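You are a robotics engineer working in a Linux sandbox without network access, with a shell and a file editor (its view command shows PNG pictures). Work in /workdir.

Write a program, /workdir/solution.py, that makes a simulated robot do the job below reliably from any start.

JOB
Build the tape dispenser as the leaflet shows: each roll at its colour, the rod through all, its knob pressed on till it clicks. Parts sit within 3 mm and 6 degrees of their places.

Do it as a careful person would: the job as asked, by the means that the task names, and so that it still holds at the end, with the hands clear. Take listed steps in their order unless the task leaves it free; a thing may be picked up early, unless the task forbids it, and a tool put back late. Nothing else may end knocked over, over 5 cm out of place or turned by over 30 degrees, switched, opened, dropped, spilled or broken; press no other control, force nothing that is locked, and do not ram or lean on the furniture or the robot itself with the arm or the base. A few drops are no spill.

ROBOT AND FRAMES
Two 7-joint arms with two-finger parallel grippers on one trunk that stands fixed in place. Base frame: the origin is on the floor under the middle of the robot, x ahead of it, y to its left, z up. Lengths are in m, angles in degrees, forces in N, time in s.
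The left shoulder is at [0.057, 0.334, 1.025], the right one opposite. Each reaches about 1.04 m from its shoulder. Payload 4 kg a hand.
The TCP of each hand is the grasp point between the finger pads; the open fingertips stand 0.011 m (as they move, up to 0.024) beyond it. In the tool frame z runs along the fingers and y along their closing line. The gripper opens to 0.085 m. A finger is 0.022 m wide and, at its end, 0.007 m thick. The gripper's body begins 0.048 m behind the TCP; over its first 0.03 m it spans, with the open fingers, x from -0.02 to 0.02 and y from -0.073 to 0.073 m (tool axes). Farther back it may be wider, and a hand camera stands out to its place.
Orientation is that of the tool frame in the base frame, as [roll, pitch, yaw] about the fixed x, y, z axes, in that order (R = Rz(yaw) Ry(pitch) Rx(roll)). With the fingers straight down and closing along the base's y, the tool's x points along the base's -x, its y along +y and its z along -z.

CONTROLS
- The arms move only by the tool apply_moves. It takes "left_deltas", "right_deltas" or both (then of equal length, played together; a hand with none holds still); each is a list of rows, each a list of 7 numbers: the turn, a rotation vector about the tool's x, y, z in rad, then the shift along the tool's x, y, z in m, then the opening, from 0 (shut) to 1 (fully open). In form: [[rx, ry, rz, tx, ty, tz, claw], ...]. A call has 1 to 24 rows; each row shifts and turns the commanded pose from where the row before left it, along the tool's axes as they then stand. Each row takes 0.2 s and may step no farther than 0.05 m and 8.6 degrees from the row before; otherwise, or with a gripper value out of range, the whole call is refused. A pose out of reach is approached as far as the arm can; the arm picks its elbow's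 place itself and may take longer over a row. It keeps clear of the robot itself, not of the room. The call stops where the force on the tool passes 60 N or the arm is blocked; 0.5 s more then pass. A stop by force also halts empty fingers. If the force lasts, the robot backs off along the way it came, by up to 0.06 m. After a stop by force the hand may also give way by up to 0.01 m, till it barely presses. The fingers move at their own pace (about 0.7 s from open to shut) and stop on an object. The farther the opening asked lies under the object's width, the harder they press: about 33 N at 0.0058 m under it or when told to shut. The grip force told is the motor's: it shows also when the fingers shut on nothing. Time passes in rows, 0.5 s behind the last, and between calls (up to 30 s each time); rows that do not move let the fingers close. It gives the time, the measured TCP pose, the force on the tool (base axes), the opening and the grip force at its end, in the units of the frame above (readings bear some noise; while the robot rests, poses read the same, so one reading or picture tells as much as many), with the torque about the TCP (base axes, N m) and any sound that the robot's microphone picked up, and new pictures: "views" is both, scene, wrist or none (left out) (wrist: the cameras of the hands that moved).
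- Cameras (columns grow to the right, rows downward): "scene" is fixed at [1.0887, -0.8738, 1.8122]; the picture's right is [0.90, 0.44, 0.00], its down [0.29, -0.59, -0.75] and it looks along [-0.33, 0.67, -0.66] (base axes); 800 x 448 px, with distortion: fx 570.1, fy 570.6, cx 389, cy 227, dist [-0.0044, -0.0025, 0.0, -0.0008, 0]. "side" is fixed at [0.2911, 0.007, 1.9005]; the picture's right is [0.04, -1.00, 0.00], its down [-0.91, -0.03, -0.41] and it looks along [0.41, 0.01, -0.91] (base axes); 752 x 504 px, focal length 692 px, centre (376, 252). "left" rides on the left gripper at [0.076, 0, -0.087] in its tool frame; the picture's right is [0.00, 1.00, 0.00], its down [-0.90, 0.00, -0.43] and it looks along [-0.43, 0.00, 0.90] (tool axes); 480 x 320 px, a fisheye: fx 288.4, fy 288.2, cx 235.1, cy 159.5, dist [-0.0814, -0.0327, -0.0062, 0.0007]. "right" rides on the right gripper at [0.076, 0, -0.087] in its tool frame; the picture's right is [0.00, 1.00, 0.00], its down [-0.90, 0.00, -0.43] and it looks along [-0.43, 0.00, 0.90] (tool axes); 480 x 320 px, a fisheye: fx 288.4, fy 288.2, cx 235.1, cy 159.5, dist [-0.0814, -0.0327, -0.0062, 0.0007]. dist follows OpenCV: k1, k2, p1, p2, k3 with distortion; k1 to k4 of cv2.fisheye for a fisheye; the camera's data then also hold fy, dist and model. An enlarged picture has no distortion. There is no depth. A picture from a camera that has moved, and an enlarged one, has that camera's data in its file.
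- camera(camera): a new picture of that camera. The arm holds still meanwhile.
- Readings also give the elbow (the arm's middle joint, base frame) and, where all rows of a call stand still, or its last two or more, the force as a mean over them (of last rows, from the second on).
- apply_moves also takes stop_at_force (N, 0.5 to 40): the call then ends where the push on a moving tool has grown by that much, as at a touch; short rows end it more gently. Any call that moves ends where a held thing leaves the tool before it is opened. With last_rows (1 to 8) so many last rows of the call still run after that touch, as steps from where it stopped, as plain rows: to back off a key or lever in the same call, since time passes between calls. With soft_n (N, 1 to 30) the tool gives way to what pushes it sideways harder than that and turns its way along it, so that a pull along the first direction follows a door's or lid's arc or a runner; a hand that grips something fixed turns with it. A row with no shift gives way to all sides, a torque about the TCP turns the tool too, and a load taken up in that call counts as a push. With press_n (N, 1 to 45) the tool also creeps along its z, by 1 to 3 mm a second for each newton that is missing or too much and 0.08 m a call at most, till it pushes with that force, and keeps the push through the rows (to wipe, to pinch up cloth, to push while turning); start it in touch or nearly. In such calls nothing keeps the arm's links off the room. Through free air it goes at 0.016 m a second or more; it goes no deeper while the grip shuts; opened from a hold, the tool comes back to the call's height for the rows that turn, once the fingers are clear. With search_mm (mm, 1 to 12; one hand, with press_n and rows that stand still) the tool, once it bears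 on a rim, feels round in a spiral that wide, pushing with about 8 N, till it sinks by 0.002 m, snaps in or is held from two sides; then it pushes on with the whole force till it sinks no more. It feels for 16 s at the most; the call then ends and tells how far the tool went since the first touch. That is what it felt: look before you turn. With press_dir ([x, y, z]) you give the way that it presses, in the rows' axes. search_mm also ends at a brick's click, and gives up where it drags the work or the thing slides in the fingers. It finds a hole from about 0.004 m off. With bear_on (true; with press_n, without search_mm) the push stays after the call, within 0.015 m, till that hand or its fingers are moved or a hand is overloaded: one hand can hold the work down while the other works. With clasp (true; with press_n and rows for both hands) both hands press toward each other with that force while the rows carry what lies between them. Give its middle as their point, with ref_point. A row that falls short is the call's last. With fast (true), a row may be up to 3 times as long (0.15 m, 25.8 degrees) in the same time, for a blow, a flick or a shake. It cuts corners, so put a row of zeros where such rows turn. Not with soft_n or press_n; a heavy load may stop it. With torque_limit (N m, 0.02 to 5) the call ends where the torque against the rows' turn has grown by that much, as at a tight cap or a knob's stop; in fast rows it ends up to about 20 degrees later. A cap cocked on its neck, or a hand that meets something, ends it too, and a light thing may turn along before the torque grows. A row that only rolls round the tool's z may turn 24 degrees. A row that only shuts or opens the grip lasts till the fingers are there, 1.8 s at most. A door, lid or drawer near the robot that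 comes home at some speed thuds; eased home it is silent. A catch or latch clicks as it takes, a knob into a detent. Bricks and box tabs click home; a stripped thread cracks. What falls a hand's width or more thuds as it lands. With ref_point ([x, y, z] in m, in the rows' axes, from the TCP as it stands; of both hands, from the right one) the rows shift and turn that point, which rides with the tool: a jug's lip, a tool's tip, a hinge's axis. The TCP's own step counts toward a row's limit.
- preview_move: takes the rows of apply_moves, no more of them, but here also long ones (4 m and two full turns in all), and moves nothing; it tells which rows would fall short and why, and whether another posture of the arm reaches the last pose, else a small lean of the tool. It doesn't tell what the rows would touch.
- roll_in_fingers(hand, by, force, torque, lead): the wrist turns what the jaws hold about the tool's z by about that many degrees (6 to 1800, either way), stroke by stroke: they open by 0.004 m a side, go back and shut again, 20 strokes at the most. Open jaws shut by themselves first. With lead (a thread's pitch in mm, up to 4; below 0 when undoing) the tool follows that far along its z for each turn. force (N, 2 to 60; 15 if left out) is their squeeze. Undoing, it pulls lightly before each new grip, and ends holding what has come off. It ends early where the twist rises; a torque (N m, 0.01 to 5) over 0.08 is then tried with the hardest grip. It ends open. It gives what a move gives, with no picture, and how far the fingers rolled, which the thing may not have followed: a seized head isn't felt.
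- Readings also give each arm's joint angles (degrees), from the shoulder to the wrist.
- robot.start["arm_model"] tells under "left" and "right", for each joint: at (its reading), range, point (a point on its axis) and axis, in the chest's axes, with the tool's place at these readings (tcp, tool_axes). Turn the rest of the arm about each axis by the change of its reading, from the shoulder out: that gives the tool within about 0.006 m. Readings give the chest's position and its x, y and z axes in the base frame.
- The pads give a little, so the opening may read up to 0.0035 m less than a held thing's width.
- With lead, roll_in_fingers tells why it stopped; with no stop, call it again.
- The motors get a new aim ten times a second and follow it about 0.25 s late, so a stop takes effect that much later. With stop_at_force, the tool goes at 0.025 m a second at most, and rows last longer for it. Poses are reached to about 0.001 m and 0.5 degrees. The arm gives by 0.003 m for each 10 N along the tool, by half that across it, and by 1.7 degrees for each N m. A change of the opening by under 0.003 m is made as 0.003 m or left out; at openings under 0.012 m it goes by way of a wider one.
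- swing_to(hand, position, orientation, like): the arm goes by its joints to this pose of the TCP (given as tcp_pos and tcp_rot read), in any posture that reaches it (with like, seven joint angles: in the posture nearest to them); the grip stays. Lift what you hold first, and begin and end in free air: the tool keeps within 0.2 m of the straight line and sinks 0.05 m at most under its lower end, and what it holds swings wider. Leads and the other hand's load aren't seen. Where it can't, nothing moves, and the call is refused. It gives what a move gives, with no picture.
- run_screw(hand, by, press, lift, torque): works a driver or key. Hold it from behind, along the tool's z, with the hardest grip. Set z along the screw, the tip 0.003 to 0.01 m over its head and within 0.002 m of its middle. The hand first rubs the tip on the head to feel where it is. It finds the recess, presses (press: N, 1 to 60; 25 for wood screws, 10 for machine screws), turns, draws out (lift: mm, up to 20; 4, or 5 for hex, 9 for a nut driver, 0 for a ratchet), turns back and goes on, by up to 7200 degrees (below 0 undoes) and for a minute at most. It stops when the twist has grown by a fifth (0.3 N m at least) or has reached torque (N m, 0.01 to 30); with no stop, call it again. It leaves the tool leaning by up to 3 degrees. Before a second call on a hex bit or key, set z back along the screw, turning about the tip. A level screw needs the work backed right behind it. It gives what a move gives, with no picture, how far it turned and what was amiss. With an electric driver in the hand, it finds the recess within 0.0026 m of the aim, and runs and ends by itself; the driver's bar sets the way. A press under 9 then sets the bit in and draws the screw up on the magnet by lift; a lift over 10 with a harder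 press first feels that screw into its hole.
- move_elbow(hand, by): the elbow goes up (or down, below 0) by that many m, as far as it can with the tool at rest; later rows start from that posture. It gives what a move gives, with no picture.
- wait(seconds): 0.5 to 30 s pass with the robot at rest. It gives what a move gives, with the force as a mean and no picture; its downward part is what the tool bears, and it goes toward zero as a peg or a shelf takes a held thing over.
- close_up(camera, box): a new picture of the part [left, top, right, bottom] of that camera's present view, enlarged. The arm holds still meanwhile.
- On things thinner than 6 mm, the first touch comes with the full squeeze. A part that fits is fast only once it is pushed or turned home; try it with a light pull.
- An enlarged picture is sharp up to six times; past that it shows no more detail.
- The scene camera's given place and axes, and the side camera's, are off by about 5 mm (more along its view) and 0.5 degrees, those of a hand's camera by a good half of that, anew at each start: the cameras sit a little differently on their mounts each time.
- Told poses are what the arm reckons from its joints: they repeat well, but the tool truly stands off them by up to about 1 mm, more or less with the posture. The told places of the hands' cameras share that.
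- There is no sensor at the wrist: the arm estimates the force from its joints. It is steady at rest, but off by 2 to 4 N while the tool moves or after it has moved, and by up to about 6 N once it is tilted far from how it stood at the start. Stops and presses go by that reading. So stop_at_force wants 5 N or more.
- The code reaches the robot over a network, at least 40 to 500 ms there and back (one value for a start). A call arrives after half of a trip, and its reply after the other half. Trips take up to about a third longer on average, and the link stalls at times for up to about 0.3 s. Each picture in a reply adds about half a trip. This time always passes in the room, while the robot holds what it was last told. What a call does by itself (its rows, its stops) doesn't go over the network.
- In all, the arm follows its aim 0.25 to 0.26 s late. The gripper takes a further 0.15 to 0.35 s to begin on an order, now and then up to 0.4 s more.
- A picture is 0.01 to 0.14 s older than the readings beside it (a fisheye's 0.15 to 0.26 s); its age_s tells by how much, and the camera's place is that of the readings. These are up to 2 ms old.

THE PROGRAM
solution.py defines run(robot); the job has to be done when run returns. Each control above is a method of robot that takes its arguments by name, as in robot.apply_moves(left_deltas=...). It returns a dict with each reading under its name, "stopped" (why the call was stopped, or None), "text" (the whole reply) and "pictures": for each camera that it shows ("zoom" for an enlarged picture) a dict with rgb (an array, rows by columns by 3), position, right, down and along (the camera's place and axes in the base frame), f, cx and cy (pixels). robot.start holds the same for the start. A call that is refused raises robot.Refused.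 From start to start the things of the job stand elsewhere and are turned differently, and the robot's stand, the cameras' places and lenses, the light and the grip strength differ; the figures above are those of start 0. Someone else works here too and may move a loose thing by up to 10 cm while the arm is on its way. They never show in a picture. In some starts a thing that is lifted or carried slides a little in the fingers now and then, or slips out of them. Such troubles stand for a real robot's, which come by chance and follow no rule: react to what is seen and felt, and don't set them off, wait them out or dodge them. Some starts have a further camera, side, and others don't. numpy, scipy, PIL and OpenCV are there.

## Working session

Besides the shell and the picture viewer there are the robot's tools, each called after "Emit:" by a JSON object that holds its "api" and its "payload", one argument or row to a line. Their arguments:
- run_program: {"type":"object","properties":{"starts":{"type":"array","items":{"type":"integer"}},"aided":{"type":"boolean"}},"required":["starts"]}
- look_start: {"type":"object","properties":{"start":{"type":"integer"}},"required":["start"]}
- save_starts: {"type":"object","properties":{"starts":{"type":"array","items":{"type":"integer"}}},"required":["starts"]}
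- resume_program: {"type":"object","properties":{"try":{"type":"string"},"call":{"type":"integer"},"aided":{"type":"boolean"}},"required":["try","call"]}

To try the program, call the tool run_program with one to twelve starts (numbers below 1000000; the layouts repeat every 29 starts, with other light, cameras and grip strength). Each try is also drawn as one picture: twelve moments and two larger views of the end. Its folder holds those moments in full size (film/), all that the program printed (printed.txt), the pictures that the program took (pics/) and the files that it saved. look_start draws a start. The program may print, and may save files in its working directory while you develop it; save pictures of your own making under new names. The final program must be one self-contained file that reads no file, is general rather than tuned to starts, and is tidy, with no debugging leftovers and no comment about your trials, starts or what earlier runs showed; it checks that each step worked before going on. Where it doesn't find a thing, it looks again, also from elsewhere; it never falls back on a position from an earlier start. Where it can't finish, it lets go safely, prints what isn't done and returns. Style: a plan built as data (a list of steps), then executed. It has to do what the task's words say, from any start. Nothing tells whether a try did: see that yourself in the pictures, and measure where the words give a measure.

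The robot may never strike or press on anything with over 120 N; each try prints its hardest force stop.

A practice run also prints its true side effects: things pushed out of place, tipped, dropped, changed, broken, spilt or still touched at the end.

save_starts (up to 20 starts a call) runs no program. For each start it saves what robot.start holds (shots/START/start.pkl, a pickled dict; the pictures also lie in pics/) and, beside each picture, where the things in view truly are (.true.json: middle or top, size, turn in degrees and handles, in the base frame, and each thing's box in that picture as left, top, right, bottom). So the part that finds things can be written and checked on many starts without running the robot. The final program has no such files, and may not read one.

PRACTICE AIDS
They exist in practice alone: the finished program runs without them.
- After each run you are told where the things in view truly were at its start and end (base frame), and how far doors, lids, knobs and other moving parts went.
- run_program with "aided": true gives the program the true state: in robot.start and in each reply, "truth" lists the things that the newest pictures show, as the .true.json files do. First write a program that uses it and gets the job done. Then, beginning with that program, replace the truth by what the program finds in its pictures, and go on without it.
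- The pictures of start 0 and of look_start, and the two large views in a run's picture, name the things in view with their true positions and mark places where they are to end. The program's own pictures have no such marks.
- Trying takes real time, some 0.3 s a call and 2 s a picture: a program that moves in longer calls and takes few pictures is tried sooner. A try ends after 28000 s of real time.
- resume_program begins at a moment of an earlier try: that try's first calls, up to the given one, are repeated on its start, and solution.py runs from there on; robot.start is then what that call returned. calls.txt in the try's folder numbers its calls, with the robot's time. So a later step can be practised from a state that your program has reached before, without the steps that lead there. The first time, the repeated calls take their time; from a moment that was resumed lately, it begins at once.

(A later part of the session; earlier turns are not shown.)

```bash
cd /workdir && ls && wc -l src/* && cat mk.sh && cat src/00_head.py src/10_geometry.py src/20_parts.py
```

```text
__pycache__
dev_draw.py
dev_ik.py
dev_load.py
dev_shape.py
dev_src.py
dev_tail.py
ed.py
exp3.py
exp4.py
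exp5.py
exp6.py
exp7.py
exp8.py
exp9.py
exp_lib.py
lg.sh
lgs.sh
mk.sh
mont.py
pics
runs
score.py
shots
show.py
solution.py
src
src_017
src_old
start0
t1.py
t_base.py
t_base2.py
t_col.py
t_dbg.py
t_edge.py
t_fing.py
t_fits.py
t_hole.py
t_ov.py
t_q.py
t_reach.py
t_rod.py
t_rod2.py
t_rod3.py
t_rod4.py
t_rod5.py
t_search.py
t_v.py
tmp
trk.py
   14 src/00_head.py
  111 src/10_geometry.py
   30 src/20_parts.py
   50 src/30_picture.py
   57 src/32_looks.py
  128 src/34_fit.py
  112 src/35_search.py
  155 src/36_models.py
  100 src/40_grasps.py
  200 src/50_hand.py
  192 src/60_scene.py
  402 src/70_job.py
   40 src/80_plan.py
 1591 total
#!/bin/sh
cd /workdir; cat src/[0-9]*.py > solution.py; [ "$1" = final ] || cat dev_tail.py $1 >> solution.py; python -m py_compile solution.py && wc -l solution.py
"""Builds the tape dispenser: partitions, rolls, rod and knob, in the leaflet's order."""

import functools
import itertools
from dataclasses import dataclass

import cv2
import numpy as np
from scipy.linalg import eigh
from scipy.optimize import least_squares
from scipy.spatial import ConvexHull
from scipy.spatial.transform import Rotation


# ---------------------------------------------------------------- geometry

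def pose(position=(0, 0, 0), rotation=np.eye(3)):
    matrix = np.eye(4)
    matrix[:3, :3], matrix[:3, 3] = rotation, position
    return matrix


def turn(axis, degrees):
    return pose(rotation=Rotation.from_euler(axis, degrees, degrees=True).as_matrix())


def shift(x=0.0, y=0.0, z=0.0):
    return pose((x, y, z))


def lean(degrees):
    """Tips downward fingers forward."""
    return turn("y", -degrees)


def twist(vector):
    """The pose with this shift (first three) and rotation vector (last three)."""
    return pose(vector[:3], Rotation.from_rotvec(vector[3:]).as_matrix())


def inv(frame):
    return pose(-frame[:3, :3].T @ frame[:3, 3], frame[:3, :3].T)


def apply(frame, points):
    return np.asarray(points) @ frame[:3, :3].T + frame[:3, 3]


def unit(vectors):
    return vectors / np.maximum(np.linalg.norm(vectors, axis=-1, keepdims=True), 1e-12)


def rotation_between(a, b):
    return Rotation.from_matrix(a[:3, :3].T @ b[:3, :3]).as_rotvec()


def gap(a, b):
    """Distance (m) and angle (degrees) between two poses."""
    return np.linalg.norm(a[:3, 3] - b[:3, 3]), np.degrees(np.linalg.norm(rotation_between(a, b)))


def halfway(a, b):
    return pose((a[:3, 3] + b[:3, 3]) / 2, a[:3, :3] @ Rotation.from_rotvec(rotation_between(a, b) / 2).as_matrix())


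def heading(frame):
    """The yaw, in degrees, that the frame's y axis has from the base's y."""
    return np.degrees(np.arctan2(-frame[0, 1], frame[1, 1]))


def upright(position, yaw):
    return pose(position) @ turn("z", yaw)


class Solid:
    """A convex solid."""

    def __init__(self, vertices, planes=None, surface=None):
        self.vertices = vertices
        self.planes = np.unique(ConvexHull(vertices).equations.round(6), axis=0) if planes is None else planes
        self.surface = np.vstack([vertices, self.creases[0]]) if surface is None else surface

    def at(self, frame):
        return Solid(apply(frame, self.vertices), self.planes @ inv(frame), apply(frame, self.surface))

    def distance(self, points):
        return (points @ self.planes[:, :3].T + self.planes[:, 3]).max(-1)

    def hides(self, points, eye, grown=0.0):
        """Which points lie in or behind the solid, as seen from the eye."""
        near = self.planes[:, :3] @ eye + self.planes[:, 3] - grown
        far = points @ self.planes[:, :3].T + self.planes[:, 3] - grown
        with np.errstate(divide="ignore", invalid="ignore"):
            cut = near / (near - far)
        enter = np.where((near > 0) & (far <= 0), cut, 0).max(1)
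        leave = np.where((near <= 0) & (far > 0), cut, 1).min(1)
        return ~((near > 0) & (far > 0)).any(1) & (enter < leave)

    def creases(self):
        """Points along the edges, each with the normals of its two faces and its stretch of the edge."""
        hull = ConvexHull(self.vertices)
        spacing = np.ptp(self.vertices, axis=0).max() / 10
        found = []
        for face, corners in enumerate(hull.simplices):
            for corner, neighbour in enumerate(hull.neighbors[face]):
                normals = hull.equations[[face, neighbour], :3]
                if face < neighbour and normals[0] @ normals[1] < 0.999:
                    start, end = self.vertices[np.delete(corners, corner)]
                    count = max(round(np.linalg.norm(end - start) / spacing), 1)
                    way = (end - start) / count
                    found += [(start + way * (i + 0.5), *normals, way) for i in range(count)]
        return np.array(found).swapaxes(0, 1)


def box(size, centre=(0, 0, 0)):
    return Solid(np.array(list(itertools.product((-0.5, 0.5), repeat=3))) * size + centre)


def lathe(*profile, sides=24):
    """A body of revolution about y, from (y, radius) pairs."""
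    angles = np.linspace(0, 2 * np.pi, sides, endpoint=False)
    return Solid(np.vstack([np.c_[r * np.cos(angles), np.full(sides, y), r * np.sin(angles)] for y, r in profile]))


# ---------------------------------------------------------------- measures
# Every part's y axis runs along the rod once it is built in. The base's origin is the middle of its
# underside, with the marks on its -x side; the rod's is the middle of its head; the others' their middle.

TABLE = 0.74
WORK_AREA = np.array([(0.50, -0.60), (0.92, 0.72)])
CLEAR_HEIGHT = TABLE + 0.085        # above everything that stands there

BASE_SIZE = (0.104, 0.208, 0.024)
PITCH = 0.0347
SLOTS = [PITCH * (2.5 - i) for i in range(6)]       # from left to right
CRADLES = [PITCH * (2 - i) for i in range(5)]
MARK_X, MARK_SIZE = -0.0445, (0.012, 0.024, 0.00001)
PARTITION_SIZE, PARTITION_SEAT, PARTITION_TOP = (0.070, 0.006, 0.054), 0.035, 0.062
HOLE_HEIGHT, HOLE_RADIUS = 0.0467, 0.0052
ROLL_RADIUS, ROLL_WIDTH, ROLL_SEAT = 0.028, 0.0195, 0.042
ROLL_RELEASE = 0.0478               # the pads do not fit between the partitions
ROD_RADIUS, ROD_TIP, HEAD_HALF = 0.004, 0.204, 0.010
KNOB_RADIUS, KNOB_HALF, KNOB_DEPTH = 0.011, 0.011, 0.012
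ROD_HOME = SLOTS[-1] - PARTITION_SIZE[1] / 2 - HEAD_HALF
ROD_REST = 0.045                    # the height at which the rod lies in the holes
KNOB_ON_ROD = ROD_TIP + KNOB_HALF - KNOB_DEPTH
KNOB_TRIES = [(0, 0), (0, 0.0012), (0, -0.0012), (0.0012, 0.0005), (-0.0012, 0.0005), (0, 0.0024), (0, -0.0024)]

OPEN, PAD_LENGTH = 0.085, 0.0375
WRIST_LENGTH = 0.3095
MOUNT = pose((0.0763, 0, -0.0867), Rotation.from_euler("zxy", (90, 0, -25.5), degrees=True).as_matrix())
CAMERA_AHEAD = pose(rotation=np.diag([1.0, -1.0, -1.0]))    # fingers down, closing along y, camera on the far side
```

```bash
cd /workdir && cat src/40_grasps.py src/50_hand.py
```

```text
# ---------------------------------------------------------------- grasps

@dataclass
class Grasp:
    tool: np.ndarray        # in the part's frame
    width: float
    opening: float          # on the way in
    cost: float = 0.0


def grasp_at(point, orientation, width, opening, cost=0.0):
    """The grasp whose closed pads have the middle of their tips at the point."""
    return Grasp(shift(*point) @ orientation @ CAMERA_AHEAD @ shift(z=-fingertip(width)), width, opening, cost)


LEANS = range(20, 60, 5)
GRASPS = {
    "partition": [grasp_at((0.005, 0, z), lean(angle), PARTITION_SIZE[1], opening, cost)
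                  for angle in LEANS for z, opening, cost in ((0.005, 0.024, 0), (0.012, 0.02, 0.3), (0.018, 0.016, 0.8))],
    "roll": [grasp_at((0.004, 0, 0.016 + pad_dip(angle)), lean(angle), ROLL_WIDTH, 0.036) for angle in LEANS],
    "rod": [grasp_at((0, -0.0045, z), turn("z", -90) @ lean(-30), 2 * KNOB_RADIUS, 0.036, cost)
            for z, cost in ((-0.006, 0), (-0.003, 0.3))],
    "knob": [grasp_at((0, 0.004, -0.0022), turn("z", 90) @ lean(-15), 2 * KNOB_RADIUS, 0.036)],
}
KNOB_TURNS = ([grasp_at((0, side * y, -0.002), turn("z", side * 90) @ lean(angle), 2 * KNOB_RADIUS, 0.032, 50 * y)
               for side in (1, -1) for angle in (-45, -35, 0) for y in (0.002, 0.006, 0.01)]
              + [grasp_at((x, 0, -0.002), turn("z", yaw), 2 * KNOB_HALF, 0.032, 0.3 + 30 * abs(x))
                 for yaw in (0, 180) for x in (0, 0.006, -0.006)])
BACKINGS = {"rod": grasp_at((0, -HEAD_HALF - 0.0087, -0.006), turn("z", -90) @ lean(-30), 0, 0).tool,
            "knob": grasp_at((0, KNOB_HALF + 0.012, -0.0022), turn("z", 90) @ lean(-15), 0, 0).tool}


def edge_grasps(part):
    """Grasps across the edges of a partition or roll that lies on a face."""
    if part.round:
        spans, depths, offsets = [(spin, 2 * ROLL_RADIUS) for spin in range(0, 360, 30)], (0.007, 0.002, -0.002), (0,)
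    else:
        spans = [(spin, PARTITION_SIZE[0 if spin % 180 else 2]) for spin in range(0, 360, 90)]
        depths, offsets = (0.007, 0.004, 0.0015), (0, 0.012, -0.012, 0.02, -0.02)
    grasps = []
    for (spin, width), face, angle, depth, offset in itertools.product(spans, (0, 180), range(-45, 60, 15), depths, offsets):
        cost = 40 * (depths[0] - depth) + 8 * abs(offset) + abs(angle) / 300
        grasp = grasp_at((offset, 0, pad_dip(angle) - depth), lean(angle), width, width + 0.013, cost)
        grasp.tool = turn("z", face) @ turn("y", spin) @ turn("x", -90) @ grasp.tool
        grasps.append(grasp)
    return grasps


def levelled(frame):
    """The frame turned about its y axis until its x axis is level."""
    across = np.cross(frame[:3, 1], (0, 0, 1))
    if np.linalg.norm(across) < 0.01:
        return frame
    return pose(frame[:3, 3], np.column_stack([unit(across), frame[:3, 1], np.cross(unit(across), frame[:3, 1])]))


def likenesses(part, frame):
    """The frames that describe the same lie of the part."""
    if part.kind in ("rod", "knob"):
        return [levelled(frame) @ lean(angle) for angle in range(-45, 50, 5)]
    frame = levelled(frame) if part.round else frame
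    return [frame, frame @ turn("z", 180)]


def has_tumbled(part):
    return abs(part.frame[2, 1]) > 0.2 or (not part.round and part.frame[2, 2] < 0.97)


def leans_on(part, other):
    if part is other or part.doubtful or not has_tumbled(part):
        return False
    return min(solid.distance(mine.surface).min() for solid in other.solids() for mine in part.solids()) < 0.005


def way_out(tool):
    """The steepest way up along the pads."""
    return unit(np.array([0, 0, 1]) - tool[2, 1] * tool[:3, 1])


def clearance(tool, grasp, obstacles, approach):
    """The least distance between the gripper and the obstacles, on its way in to this pose and as it shuts."""
    least = np.inf
    near = [solid for solid in obstacles if solid.distance(tool[:3, 3]) < 0.2]
    theirs = np.vstack([solid.surface for solid in near] + [np.full(3, 10.0)])
    for back, opening in [(0, grasp.width)] + [(back, grasp.opening) for back in (0, 0.008, 0.02, 0.04)]:
        solids = gripper_at(shift(*back * approach) @ tool, opening)
        ours = np.vstack([solid.surface for solid in solids])
        least = min(least, ours[:, 2].min() - TABLE, *(solid.distance(ours).min() for solid in near),
                    *(solid.distance(theirs).min() for solid in solids))
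        if least < 0:
            break
    return least


def meeting_frame(left, right, position, forward):
    """The pose at which a part is passed between tools that hold it so: they form a V that leans forward."""
    down, across = unit(left[:3, 2] + right[:3, 2]), unit(right[:3, 2] - left[:3, 2])
    return pose(position) @ lean(forward) @ pose(rotation=np.array([np.cross(down, across), across, -down]))


# ---------------------------------------------------------------- the hands

class Trouble(Exception):
    """A step did not work out."""


class Hand:
    NATURAL = np.array([0.0, 40.0, 0.0, 90.0, 0.0, 40.0, 0.0])

    def __init__(self, robot, name):
        self.robot, self.name = robot, name
        self.side = 1 if name == "left" else -1
        self.model = robot.start["arm_model"][name]
        self.chest = pose(robot.start["chest position"], np.array(robot.start["chest axes"]).T)
        self.shoulder = apply(self.chest, self.model["point"][1])
        self.home = shift(0.6, 0.3 * self.side, 1.0) @ lean(25) @ CAMERA_AHEAD
        self.aside = shift(0.48, 0.46 * self.side, 1.03) @ lean(25) @ CAMERA_AHEAD
        self.mount, self.white, self.lens = MOUNT, (128, 128, 128), None
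        self.load = self.held = self.grasp = self.taken_at = None
        self.read(robot.start)
        self.aim, self.opening = self.tcp.copy(), min(self.width, OPEN)

    def read(self, reply):
        turned = Rotation.from_euler("xyz", reply[f"{self.name}_tcp_rot"], degrees=True)
        self.tcp = pose(reply[f"{self.name}_tcp_pos"], turned.as_matrix())
        self.force = np.array(reply[f"{self.name}_contact_force"])
        self.width = reply[f"{self.name}_grip_width"]
        self.joints = np.array(reply[f"{self.name}_joint angles"])
        if reply.get("stopped"):
            self.aim = self.tcp.copy()
        if self.load and self.width < self.grasp.width - 0.004:
            lost, self.load = self.load, None
            lost.doubtful = True
            raise Trouble(f"the {lost} slipped out of the {self.name} hand")
        if self.load:
            self.load.frame = self.tcp @ self.held

    # ---- kinematics

    def tool_at(self, joints):
        frame = self.chest
        for angle, zero, point, axis in zip(joints, self.model["at"], self.model["point"], self.model["axis"]):
            rotation = cv2.Rodrigues(np.radians(angle - zero) * np.array(axis))[0]
            frame = frame @ pose(point - rotation @ point, rotation)
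        return frame @ pose(self.model["tcp"], np.array(self.model["tool_axes"]).T)

    def posture_for(self, target):
        """Joint angles that come nearest to the target with the elbow up and the wrist unwound."""
        def misses(joints):
            tool = self.tool_at(joints)
            return np.r_[1000 * (tool[:3, 3] - target[:3, 3]), 200 * rotation_between(tool, target),
                         (joints - self.NATURAL) * (0.002, 0.002, 0.02, 0.002, 0.005, 0.002, 0.002)]
        bounds = (np.array(self.model["range"]) + (5, -5)).T
        return least_squares(misses, self.NATURAL, bounds=bounds, max_nfev=60).x

    def effort(self, target):
        """How awkward the pose is: tilted, twisted, or near the arm's full stretch."""
        stretch = np.linalg.norm(apply(target, (0, 0, -WRIST_LENGTH)) - self.shoulder)
        if not 0.3 < stretch < 0.725 or target[2, 2] > -0.35:
            return np.inf
        return 1 + target[2, 2] + 0.1 * (1 - target[0, 0]) + 50 * max(stretch - 0.685, 0)

    def reaches(self, target):
        distance, angle = gap(self.tool_at(self.posture_for(target)), target)
        return distance < 0.001 and angle < 0.5

    def solids(self):
        return gripper_at(self.tcp, self.width)

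    def above(self, target, height=CLEAR_HEIGHT):
        """The pose over the target at which the hand and its load are clear of everything."""
        points = [solid.vertices for solid in gripper_at(target, self.grasp.width if self.load else self.opening)]
        if self.load:
            points.append(self.load.corners(target @ self.held))
        return shift(z=max(height - np.vstack(points)[:, 2].min(), 0)) @ target

    # ---- moving

    def rows(self, target, step=0.04, count=1):
        """Rows that lead from the commanded pose straight to the target."""
        distance, angle = gap(self.aim, target)
        count = max(count, int(np.ceil(max(distance / step, angle / 7))))
        spin, way = rotation_between(self.aim, target) / count, (target[:3, 3] - self.aim[:3, 3]) / count
        rows = []
        for i in range(count):
            axes = self.aim[:3, :3] @ Rotation.from_rotvec(spin * i).as_matrix()
            rows.append([*map(float, spin), *map(float, axes.T @ way), self.opening / OPEN])
        self.aim = target.copy()
        return rows

    def still(self, count=1):
        return [[0.0] * 6 + [self.opening / OPEN]] * count

    def play(self, rows, **options):
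        """Plays rows, and tells whether they ran to their end."""
        for first in range(0, len(rows), 24):
            reply = self.robot.apply_moves(**{f"{self.name}_deltas": rows[first:first + 24]}, **options)
            self.read(reply)
            if reply["stopped"]:
                return False
        return True

    def feel(self, target, step=0.005, force=6):
        """Moves straight to the target unless it touches something first; tells whether it got there."""
        return self.play(self.rows(target, step) + self.still(), stop_at_force=force)

    def move(self, target, step=0.04):
        """Moves straight to the target through free air."""
        for _ in range(2):
            ended = self.play(self.rows(target, step) + self.still())
            distance, angle = gap(self.tcp, target)
            if distance < 0.003 and angle < 1.5:
                self.aim = halfway(self.aim, self.tcp)      # part of a small miss is friction, which does not last
                return
            self.aim = self.tcp.copy()
            if not ended:
                break
        raise Trouble(f"the {self.name} hand did not get where it was sent")

    def rise(self):
        clear = self.above(self.aim)
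        if clear[2, 3] > self.aim[2, 3] + 0.001:
            self.move(clear, 0.025)

    def go(self, target):
        """Travels over everything to the target, or as low over it as is clear."""
        self.rise()
        target = self.above(target)
        distance, angle = gap(self.aim, target)
        if angle > 75:
            middle = self.tool_at((self.joints + self.posture_for(target)) / 2)
            self.move(self.above(pose(halfway(self.aim, target)[:3, 3], middle[:3, :3])))
        if distance > 0.001 or angle > 0.5:
            self.move(target)

    def swing_home(self):
        orientation = Rotation.from_matrix(self.home[:3, :3]).as_euler("xyz", degrees=True)
        self.read(self.robot.swing_to(hand=self.name, position=self.home[:3, 3].tolist(),
                                      orientation=orientation.tolist(), like=self.posture_for(self.home).tolist()))
        self.aim = self.tcp.copy()
        self.move(self.home)

    def grip(self, opening):
        self.opening = opening
        self.play(self.still())

    def take(self, part, grasp):
        """Shuts the fingers on the part and checks by their opening that they have it."""
        self.grip(0)
        if abs(self.width - grasp.width) > 0.0035:
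            part.doubtful = True
            self.grip(min(max(grasp.opening, self.width + 0.008), OPEN))
            raise Trouble(f"the fingers did not close on the {part} as they should")
        self.load, self.grasp, self.held, self.taken_at = part, grasp, inv(grasp.tool), self.tcp

    def release(self, margin=0.01):
        self.load = None
        self.opening = min(self.width + margin, OPEN)
        self.play(self.still(5))

    # ---- looking

    def look(self, points=None, margin=14):
        """A picture from the hand's camera; with points, enlarged to the part that shows them."""
        frame = self.tcp @ self.mount
        if points is None:
            data = self.robot.camera(camera=self.name)["pictures"][self.name]
        else:
            whole = Picture(self.lens, frame)
            pixels = whole.project(points)
            low = np.clip(pixels.min(0) - margin, 0, whole.size - 60)
            high = np.clip(pixels.max(0) + margin, low + 60, whole.size)
            data = self.robot.close_up(camera=self.name, box=[int(value) for value in (*low, *high)])["pictures"]["zoom"]
        return Picture(data, frame, self.white, self.solids()[:6])

    def face(self, point, view):
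        """Takes the camera to this offset from the point, or as near to it as the arm stretches."""
        for back in sorted(np.arange(-0.2, 0.3, 0.02), key=abs):
            offset = np.subtract(view, (back, 0, 0))
            angle = np.clip(17 + np.degrees(np.arctan2(-offset[0], offset[2])), 0, 55)
            tool = pose(point + offset, (lean(angle) @ CAMERA_AHEAD @ self.mount)[:3, :3]) @ inv(self.mount)
            if self.effort(self.above(tool)) < 1:
                return self.go(tool)
        raise Trouble(f"the {self.name} hand cannot look there")

    def calibrate(self):
        """Takes the white balance from the table, and the camera's true mount from the open fingers."""
        self.lens = self.robot.camera(camera=self.name)["pictures"][self.name]
        self.white = table_white(self.lens["rgb"])
        pads = pad_pieces(self.width)
        pictures = [self.look(apply(self.tcp, piece.solid.vertices), 18) for piece in pads]
        for picture in pictures:
            picture.fingers = []
        fit = fit_pose(pictures, pads, self.tcp, (0.004, 0.004, 0.004, 0.4, 0.4, 0.4),
                       reaches=(0.008, 0.007, 0.004, 0.002, 0.001, 0.0005, 0.0003))
        if fit.share < 0.5:
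            raise Trouble(f"the {self.name} camera does not show its fingers clearly")
        self.mount = inv(fit.frame) @ self.tcp @ self.mount
```

```bash
cd /workdir && cat src/60_scene.py src/80_plan.py dev_tail.py exp9.py
```

```text
# ---------------------------------------------------------------- what stands where

def hole_contrast(part, frame, pictures, obstacles):
    """How much the part's hole stands out from the face around it, if the part lies this way round."""
    mouths, radius = part.hole
    angles = np.linspace(0, 2 * np.pi, 16, endpoint=False)
    circle = radius * np.c_[np.cos(angles), 0 * angles, np.sin(angles)]
    contrasts = []
    for picture, mouth in itertools.product(pictures, mouths):
        inner, outer = (apply(frame, mouth + scale * circle) for scale in (0.65, 1.35))
        facing = np.sign(mouth[1]) * frame[:3, 1] @ unit(picture.eye - apply(frame, mouth))
        seen = picture.sees(inner, obstacles) & picture.sees(outer, obstacles)
        if facing > 0.25 and seen.sum() >= 10:
            steps = np.log((picture.colours(inner[seen]) + 0.03) / (picture.colours(outer[seen]) + 0.03))
            contrasts.append(np.linalg.norm(steps, axis=1).mean())
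    return max(contrasts, default=0.2)


def rod_pitch(picture, frame):
    """By how much the rod is tipped up from this pose: where its steel ends against the wood behind it; or None."""
    pitches = np.arange(-5, 5, 0.05)
    probes = [(x, ROD_TIP - 0.0025, ROD_RADIUS) for x in (-0.01, -0.001, 0, 0.001, 0.01)]
    tints = chroma(picture.colours(np.array([apply(frame @ turn("x", pitch), probes) for pitch in pitches])))
    blueness = tints[..., 1] - tints[..., 0]
    steel = blueness[:, 1:4].mean(1) > blueness[:, ::4].max(1) + 0.07
    end = np.argmax(np.cumsum(steel - 0.5))
    return pitches[end] if 5 < end < len(pitches) - 5 and steel[:end][-20:].mean() > 0.8 else None


class Scene:
    """The parts as the hands' cameras last saw them."""

    OVERHEAD = (-0.04, 0, 0.26)
    ASLANT = [(-0.02, 0.13, 0.19), (-0.13, 0, 0.19), (-0.02, -0.13, 0.19)]

    def __init__(self, left, right):
        self.left, self.right = left, right
        self.base = Part("base", base_pieces(), 0)
        self.partitions = [partition_part() for _ in SLOTS]
        self.rolls = {colour: roll_part(colour) for colour in COLOURS}
        self.rod, self.knob = rod_part(), knob_part()
        self.parts = [self.base, *self.partitions, *self.rolls.values(), self.rod, self.knob]
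        self.stands, self.marks, self.knob_rest = [], None, None

    def others(self, part):
        """The other parts whose places are known without that of this one."""
        return [other for other in self.parts if other is not part and not other.doubtful
                and (part is not self.base or other.place is None)]

    def things(self, but):
        return [solid for part in self.others(but) for solid in part.solids()]

    def look_alikes(self, part):
        kinds = {"base": ["partition"], "partition": ["partition"], "rod": ["base", "partition"]}.get(part.kind, [])
        return [solid for other in self.others(part) if other.kind in kinds for solid in other.solids()]

    def other(self, hand):
        return self.right if hand is self.left else self.left

    def obstacles(self, hand, but):
        return self.stands + self.things(but) + self.other(hand).solids()

    def fit(self, hand, part, pictures, guess, freedom, reach=0.006):
        riders = [Piece(solid) for other in self.parts if part is self.base and other.place is not None
                  for solid in other.solids(other.place)]
        return fit_pose(pictures, part.pieces + riders, guess, freedom, self.obstacles(hand, part),
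                        (reach, reach / 2, reach / 4, 0.0008))

    def on_base(self, part):
        return any(abs(apply(inv(self.base.frame), part.corners())[:, :2] / BASE_SIZE[:2]).max(1) < 0.5)

    def move_base(self, frame):
        self.base.frame = frame
        for part in self.parts:
            if part.place is not None:
                part.frame = frame @ part.place

    # ---- finding things

    def survey(self):
        """Finds the parts as they are laid out, and from them the stands that they are in."""
        left, right = self.left.look(), self.right.look()
        self.spot([self.base], left, 0.5)
        self.spot(self.partitions, left, 0.55)
        self.spot([self.knob], left, 0.4)
        coloured = [roll for colour, roll in self.rolls.items() if colour != "white"]
        for roll in coloured:
            self.spot([roll], right, 0.5)
        row = [roll.frame for roll in coloured if not roll.doubtful]
        self.spot([self.rolls["white"]], right, 0.25, around(row, 0.065) if row else anywhere)
        self.spot([self.rod], right, 0.4)
        for part in (self.knob, self.rod):
            if not part.doubtful:
                part.doubtful = not self.examine(self.nearer_hand(part), part, part.frame, tumbled=False)
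        for part in [self.base] + [part for part in self.parts if part.doubtful and part is not self.base]:
            self.find(part)
        self.stands = (partition_stand(self.partitions) + roll_stand(self.rolls.values())
                       + rod_stand(self.rod) + knob_stand(self.knob))
        self.knob_rest = self.knob.frame

    def spot(self, parts, picture, least, region=anywhere):
        found = search(parts[0], [picture], self.things(parts[0]), region, count=len(parts))
        for part, (score, frame) in zip(parts, found):
            if score > least:
                part.frame, part.doubtful = frame, False

    def nearer_hand(self, part):
        if part.frame is None or self.base.frame is None:
            return self.right if part.kind in ("roll", "rod") else self.left
        return self.left if part.frame[1, 3] > min(self.base.frame[1, 3] - 0.03, 0.05) else self.right

    def find(self, part):
        """Looks for the part where it last was, then all over the table."""
        part.doubtful, tumbled = True, part is not self.base
        spots = [(self.left if y > 0 else self.right, (0.68, y), anywhere) for y in (0.28, 0.02, -0.25, 0.52, -0.45)]
        if part.frame is not None:
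            spots.sort(key=lambda spot: abs(spot[1][1] - part.frame[1, 3]))
            spots.insert(0, (self.nearer_hand(part), part.frame[:2, 3], around([part.frame], 0.15)))
        for hand, spot, region in spots:
            self.make_room(hand)
            hand.face((*spot, TABLE), (-0.04, 0, 0.3))
            for score, frame in search(part, [hand.look()], self.look_alikes(part), region, tumbled, count=2):
                if score > 0.3 and self.examine(hand, part, frame, tumbled):
                    part.doubtful = False
                    return
        raise Trouble(f"the {part} is nowhere to be seen")

    def examine(self, hand, part, guess, tumbled):
        """Looks closely at a likely place, from several sides; tells whether the part is there, and notes how it lies."""
        corners = part.corners(guess)
        middle, span = (corners.min(0) + corners.max(0)) / 2, np.ptp(corners, axis=0)
        self.make_room(hand)
        pictures = []
        for view in [self.OVERHEAD] + ([] if part is self.base else self.ASLANT):
            hand.face(middle, view)
            pictures.append(hand.look(box(np.maximum(span, 0.6 * span.max()) + 0.025, middle).vertices))
        tilt = 5 if tumbled else 0
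        freedom = part.freedom((0.004, 0.004, 0.004 if tumbled else 0.001), (tilt, tilt, 3))
        found = search(part, pictures, self.look_alikes(part), around([guess], 0.035), tumbled, count=3, apart=0.008)
        frames = [frame @ turn("z", 180) if part is self.base and frame[1, 1] < 0 else frame
                  for frame in [guess] + [frame for _, frame in found]]
        fit = max((self.fit(hand, part, pictures, frame, freedom) for frame in frames),
                  key=lambda fit: fit.share * fit.count)
        if part.hole:
            fit = max(fit, self.fit(hand, part, pictures, fit.frame @ turn("x", 180), freedom),
                      key=lambda fit: fit.share + hole_contrast(part, fit.frame, pictures, self.obstacles(hand, part)))
        if not part.suits(fit):
            return False
        part.frame = fit.frame
        if part is self.base:
            self.move_base(fit.frame)
            self.marks = self.marks or self.read_marks(pictures[0])
        return True

    def read_marks(self, picture):
        """The colours of the cradles' marks, from left to right."""
        tints = chroma(picture.colours(apply(self.base.frame, [(MARK_X, y, BASE_SIZE[2]) for y in CRADLES])))
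        marks = min(itertools.permutations(COLOURS), key=lambda order: np.sum((tints - [COLOURS[c] for c in order])**2))
        if np.linalg.norm(tints - [COLOURS[colour] for colour in marks], axis=1).max() > 0.55:
            raise Trouble("the colour marks cannot be read")
        self.base.pieces = base_pieces(marks)
        return marks

    def make_room(self, hand):
        self.other(hand).go(self.other(hand).aside)

    # ---- following things

    def track(self, hand, part, along, about, reach=0.006):
        """Fits the part to a new picture; tells whether it is about where it was."""
        fit = self.fit(hand, part, [hand.look(part.corners())], part.frame, part.freedom(along, about), reach)
        if part.suits(fit):
            part.frame = fit.frame
        return part.suits(fit)

    def track_base(self, hand):
        found = self.track(hand, self.base, (0.003, 0.003, 0.001), (0, 0, 1.5))
        self.move_base(self.base.frame)
        return found

    def track_load(self, hand):
        """Sees how the load sits in the fingers, where it can only have slid and turned along the pads."""
        part, closing = hand.load, abs(hand.grasp.tool[:3, 1])
        freedom = part.freedom(0.004 - 0.0037 * closing, 0.4 + 4 * closing)
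        guesses = [shift(z=-slide) @ part.frame for slide in (0, 0.008, 0.016)]
        picture = hand.look(np.vstack([part.corners(guess) for guess in guesses]))
        fit = max((self.fit(hand, part, [picture], guess, freedom, 0.008) for guess in guesses),
                  key=lambda fit: fit.share + fit.support - 10 * gap(fit.frame, part.frame)[0])
        if fit.share > 0.4:
            part.frame, hand.held = fit.frame, inv(hand.tcp) @ fit.frame


# ---------------------------------------------------------------- the plan

@dataclass
class Step:
    name: str
    action: object
    arguments: tuple = ()
    attempts: int = 5


PLAN = [
    Step("find the parts", Job.look_around, attempts=2),
    *(Step(f"partition into slot {slot + 1}", Job.seat_partition, (slot,)) for slot in range(len(SLOTS))),
    *(Step(f"roll onto mark {cradle + 1}", Job.seat_roll, (cradle,)) for cradle in range(len(CRADLES))),
    Step("rod through all", Job.thread_rod),
    Step("knob onto the rod", Job.offer_knob, attempts=8),
    Step("knob pressed till it clicks", Job.press_knob, attempts=3),
    Step("last look at rod, rolls and knob", Job.check_all, attempts=2),
    Step("hands clear", Job.withdraw, attempts=2),
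]


def carry_out(job, step):
    for _ in range(step.attempts):
        try:
            step.action(job, *step.arguments)
            return True
        except (Trouble, job.robot.Refused) as trouble:
            print(f"{step.name}: {trouble}")
            job.recover()
    return False


def run(robot):
    job = Job(robot)
    for index, step in enumerate(PLAN):
        if not carry_out(job, step):
            print("Not done:", "; ".join(step.name for step in PLAN[index:]))
            return
    print("The dispenser is built.")


# ======== development only
import pickle,time as _time,traceback
np.set_printoptions(precision=1,suppress=True,linewidth=200)
LOG=open('log.txt','w')
def log(*a):
    print(*a,file=LOG);LOG.flush()
def vec(T): return np.r_[T[:3,3]*1e3,np.degrees(Rotation.from_matrix(T[:3,:3]).as_rotvec())]
TRUTH=[[]];CALL=[0]
class Spy:
    def __init__(s,r): s._r=r;s.start=r.start;s.Refused=r.Refused;TRUTH[0]=r.start.get('truth') or []
    def __getattr__(s,k):
        def f(**a):
            CALL[0]+=1;n=CALL[0]
            try: d=getattr(s._r,k)(**a)
            except s.Refused as e:
                log(f'#{n} {k} REFUSED',e);raise
            if d.get('truth'): TRUTH[0]=d['truth']
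            if k in('apply_moves','swing_to','move_elbow','wait'):
                hs=[h for h in('left','right') if h+'_deltas' in a or a.get('hand')==h]
                extra=[l[:110] for l in d['text'].split('\n') if not l.startswith(('time','left','right','chest'))]
                for h in hs: log(f'    #{n} t{d["time"]} {"feel" if "stop_at_force" in a else k[:5]} {h[0]} p',np.array(d[h+'_tcp_pos'])*1e3,'F',d[h+'_contact_force'],'w',d[h+'_grip_width'],'q',np.round(d[h+'_joint angles']).astype(int),*extra)
            return d
        return f
NP=[0];_look=Hand.look
def look(self,*a,**k):
    p=_look(self,*a,**k);NP[0]+=1;p.n=NP[0]
    d=dict(p.__dict__);d.pop('fingers');d['rgb']=cv2.imencode('.png',np.round(p.rgb*np.float32(self.white)).astype(np.uint8))[1];d.update(white=self.white,truth=TRUTH[0],tcp=self.tcp,width=self.width,hand=self.name)
    pickle.dump(d,open(f'v{NP[0]:03d}.pkl','wb'));return p
Hand.look=look
def _kind(pieces):
    v=np.ptp(pieces[0].solid.vertices,axis=0)*1e3
    return {104:'dispenser base',70:'partition',56:'satin roll',10:'sight'}.get(round(v[0]),'steel rod' if len(pieces)==2 and abs(v[1]-20)<.1 else 'rod knob' if len(pieces)==1 else 'pads')
def _err(kind,F):
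    name='dispenser base' if kind=='sight' else kind
    c=apply(F,{'dispenser base':(0,0,0.012),'steel rod':(0,0.097,0)}.get(name,(0,0,0)))
    ts=[t for t in TRUTH[0] if t['name']==name]
    if not ts: return ''
    t=min(ts,key=lambda t:np.linalg.norm(t['centre']-c));y=t['yaw']+(0 if 'rod' in name else 90)
    return f"err {(c-t['centre'])*1e3} yaw {(heading(F)-y+90)%180-90:.1f} tilt {t['tilt']}"
_fit=fit_pose;NF=[0]
def fit_pose(pictures,pieces,guess,freedom,obstacles=(),reaches=(0.006,0.003,0.0015,0.0008)):
    f=_fit(pictures,pieces,guess,freedom,obstacles,reaches);k=_kind(pieces);NF[0]+=1
    by=[x.name for x in traceback.extract_stack()[:-1] if x.name not in('fit','<genexpr>','<lambda>','track','sight')][-1]
    pickle.dump(dict(pics=[p.n for p in pictures],fingers=[bool(p.fingers) for p in pictures],kind=k,guess=guess,freedom=freedom,reaches=reaches,frame=f.frame,share=f.share,by=by,obstacles=[(s.vertices.astype('f4'),s.planes.astype('f4')) for s in obstacles],err=_err(k,f.frame)),open(f'f{NF[0]:03d}.pkl','wb'))
    log(f'  #{CALL[0]} f{NF[0]} v{[p.n for p in pictures]} {by} {k.split()[-1]} {f.share:.2f}/{f.support:.2f}/{f.count} d',vec(inv(guess)@f.frame),_err(k,f.frame));return f
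_search=search
def search(part,pictures,*a,**k):
    t=_time.process_time();r=_search(part,pictures,*a,**k);log(f'  #{CALL[0]} search v{[p.n for p in pictures]} {part} {_time.process_time()-t:.1f}s',*[f'{s:.2f} {vec(F).round().astype(int)} {_err(_kind(part.pieces),F)[:22]}|' for s,F in r[:2]]);return r
_rp=rod_pitch
def rod_pitch(*a):
    r=_rp(*a);log(f'  pitch {r}');return r
_hc=hole_contrast
def hole_contrast(*a):
    r=_hc(*a);log(f'  hole {r:.2f}');return r
_carry=carry_out
def carry_out(job,step):
    log(f'STEP #{CALL[0]}',step.name);return _carry(job,step)
_print=print
def print(*a,**k):
    _print(*a,**k)
    if not k: log('SAY',*a)
_run=run
def run(robot):
    try: _run(Spy(robot))
    except Exception: log(traceback.format_exc());_print(traceback.format_exc()[-400:])

RNG=np.random.default_rng()
DROPS={'partition':2,'roll':0,'rod':1,'knob':2}
_pick=Job.pick_up
def pick_up(self,hand,part,choice,chooser):
    c=_pick(self,hand,part,choice,chooser)
    if DROPS[part.kind]>0 and c.place is not None:
        DROPS[part.kind]-=1
        d=RNG.uniform(-1,1,3)*(0.015,0.015,0)-((0.06*(DROPS['partition']%2),0,0) if part.kind=='partition' else (0.06,0,0) if part.kind=='roll' else (0,0,0))
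        T=pose(hand.aim[:3,3]+d,(turn('x',RNG.choice([-1,1])*{'partition':20,'roll':30,'rod':0,'knob':25}[part.kind])@hand.aim)[:3,:3])
        hand.move(hand.above(T));hand.release(0.02);part.doubtful=True;raise Trouble('test drop')
    return c
Job.pick_up=pick_up
PLAN[:]=[PLAN[0],PLAN[1],PLAN[6]]+PLAN[12:15]+PLAN[16:]
for s in PLAN: s.attempts=8
```

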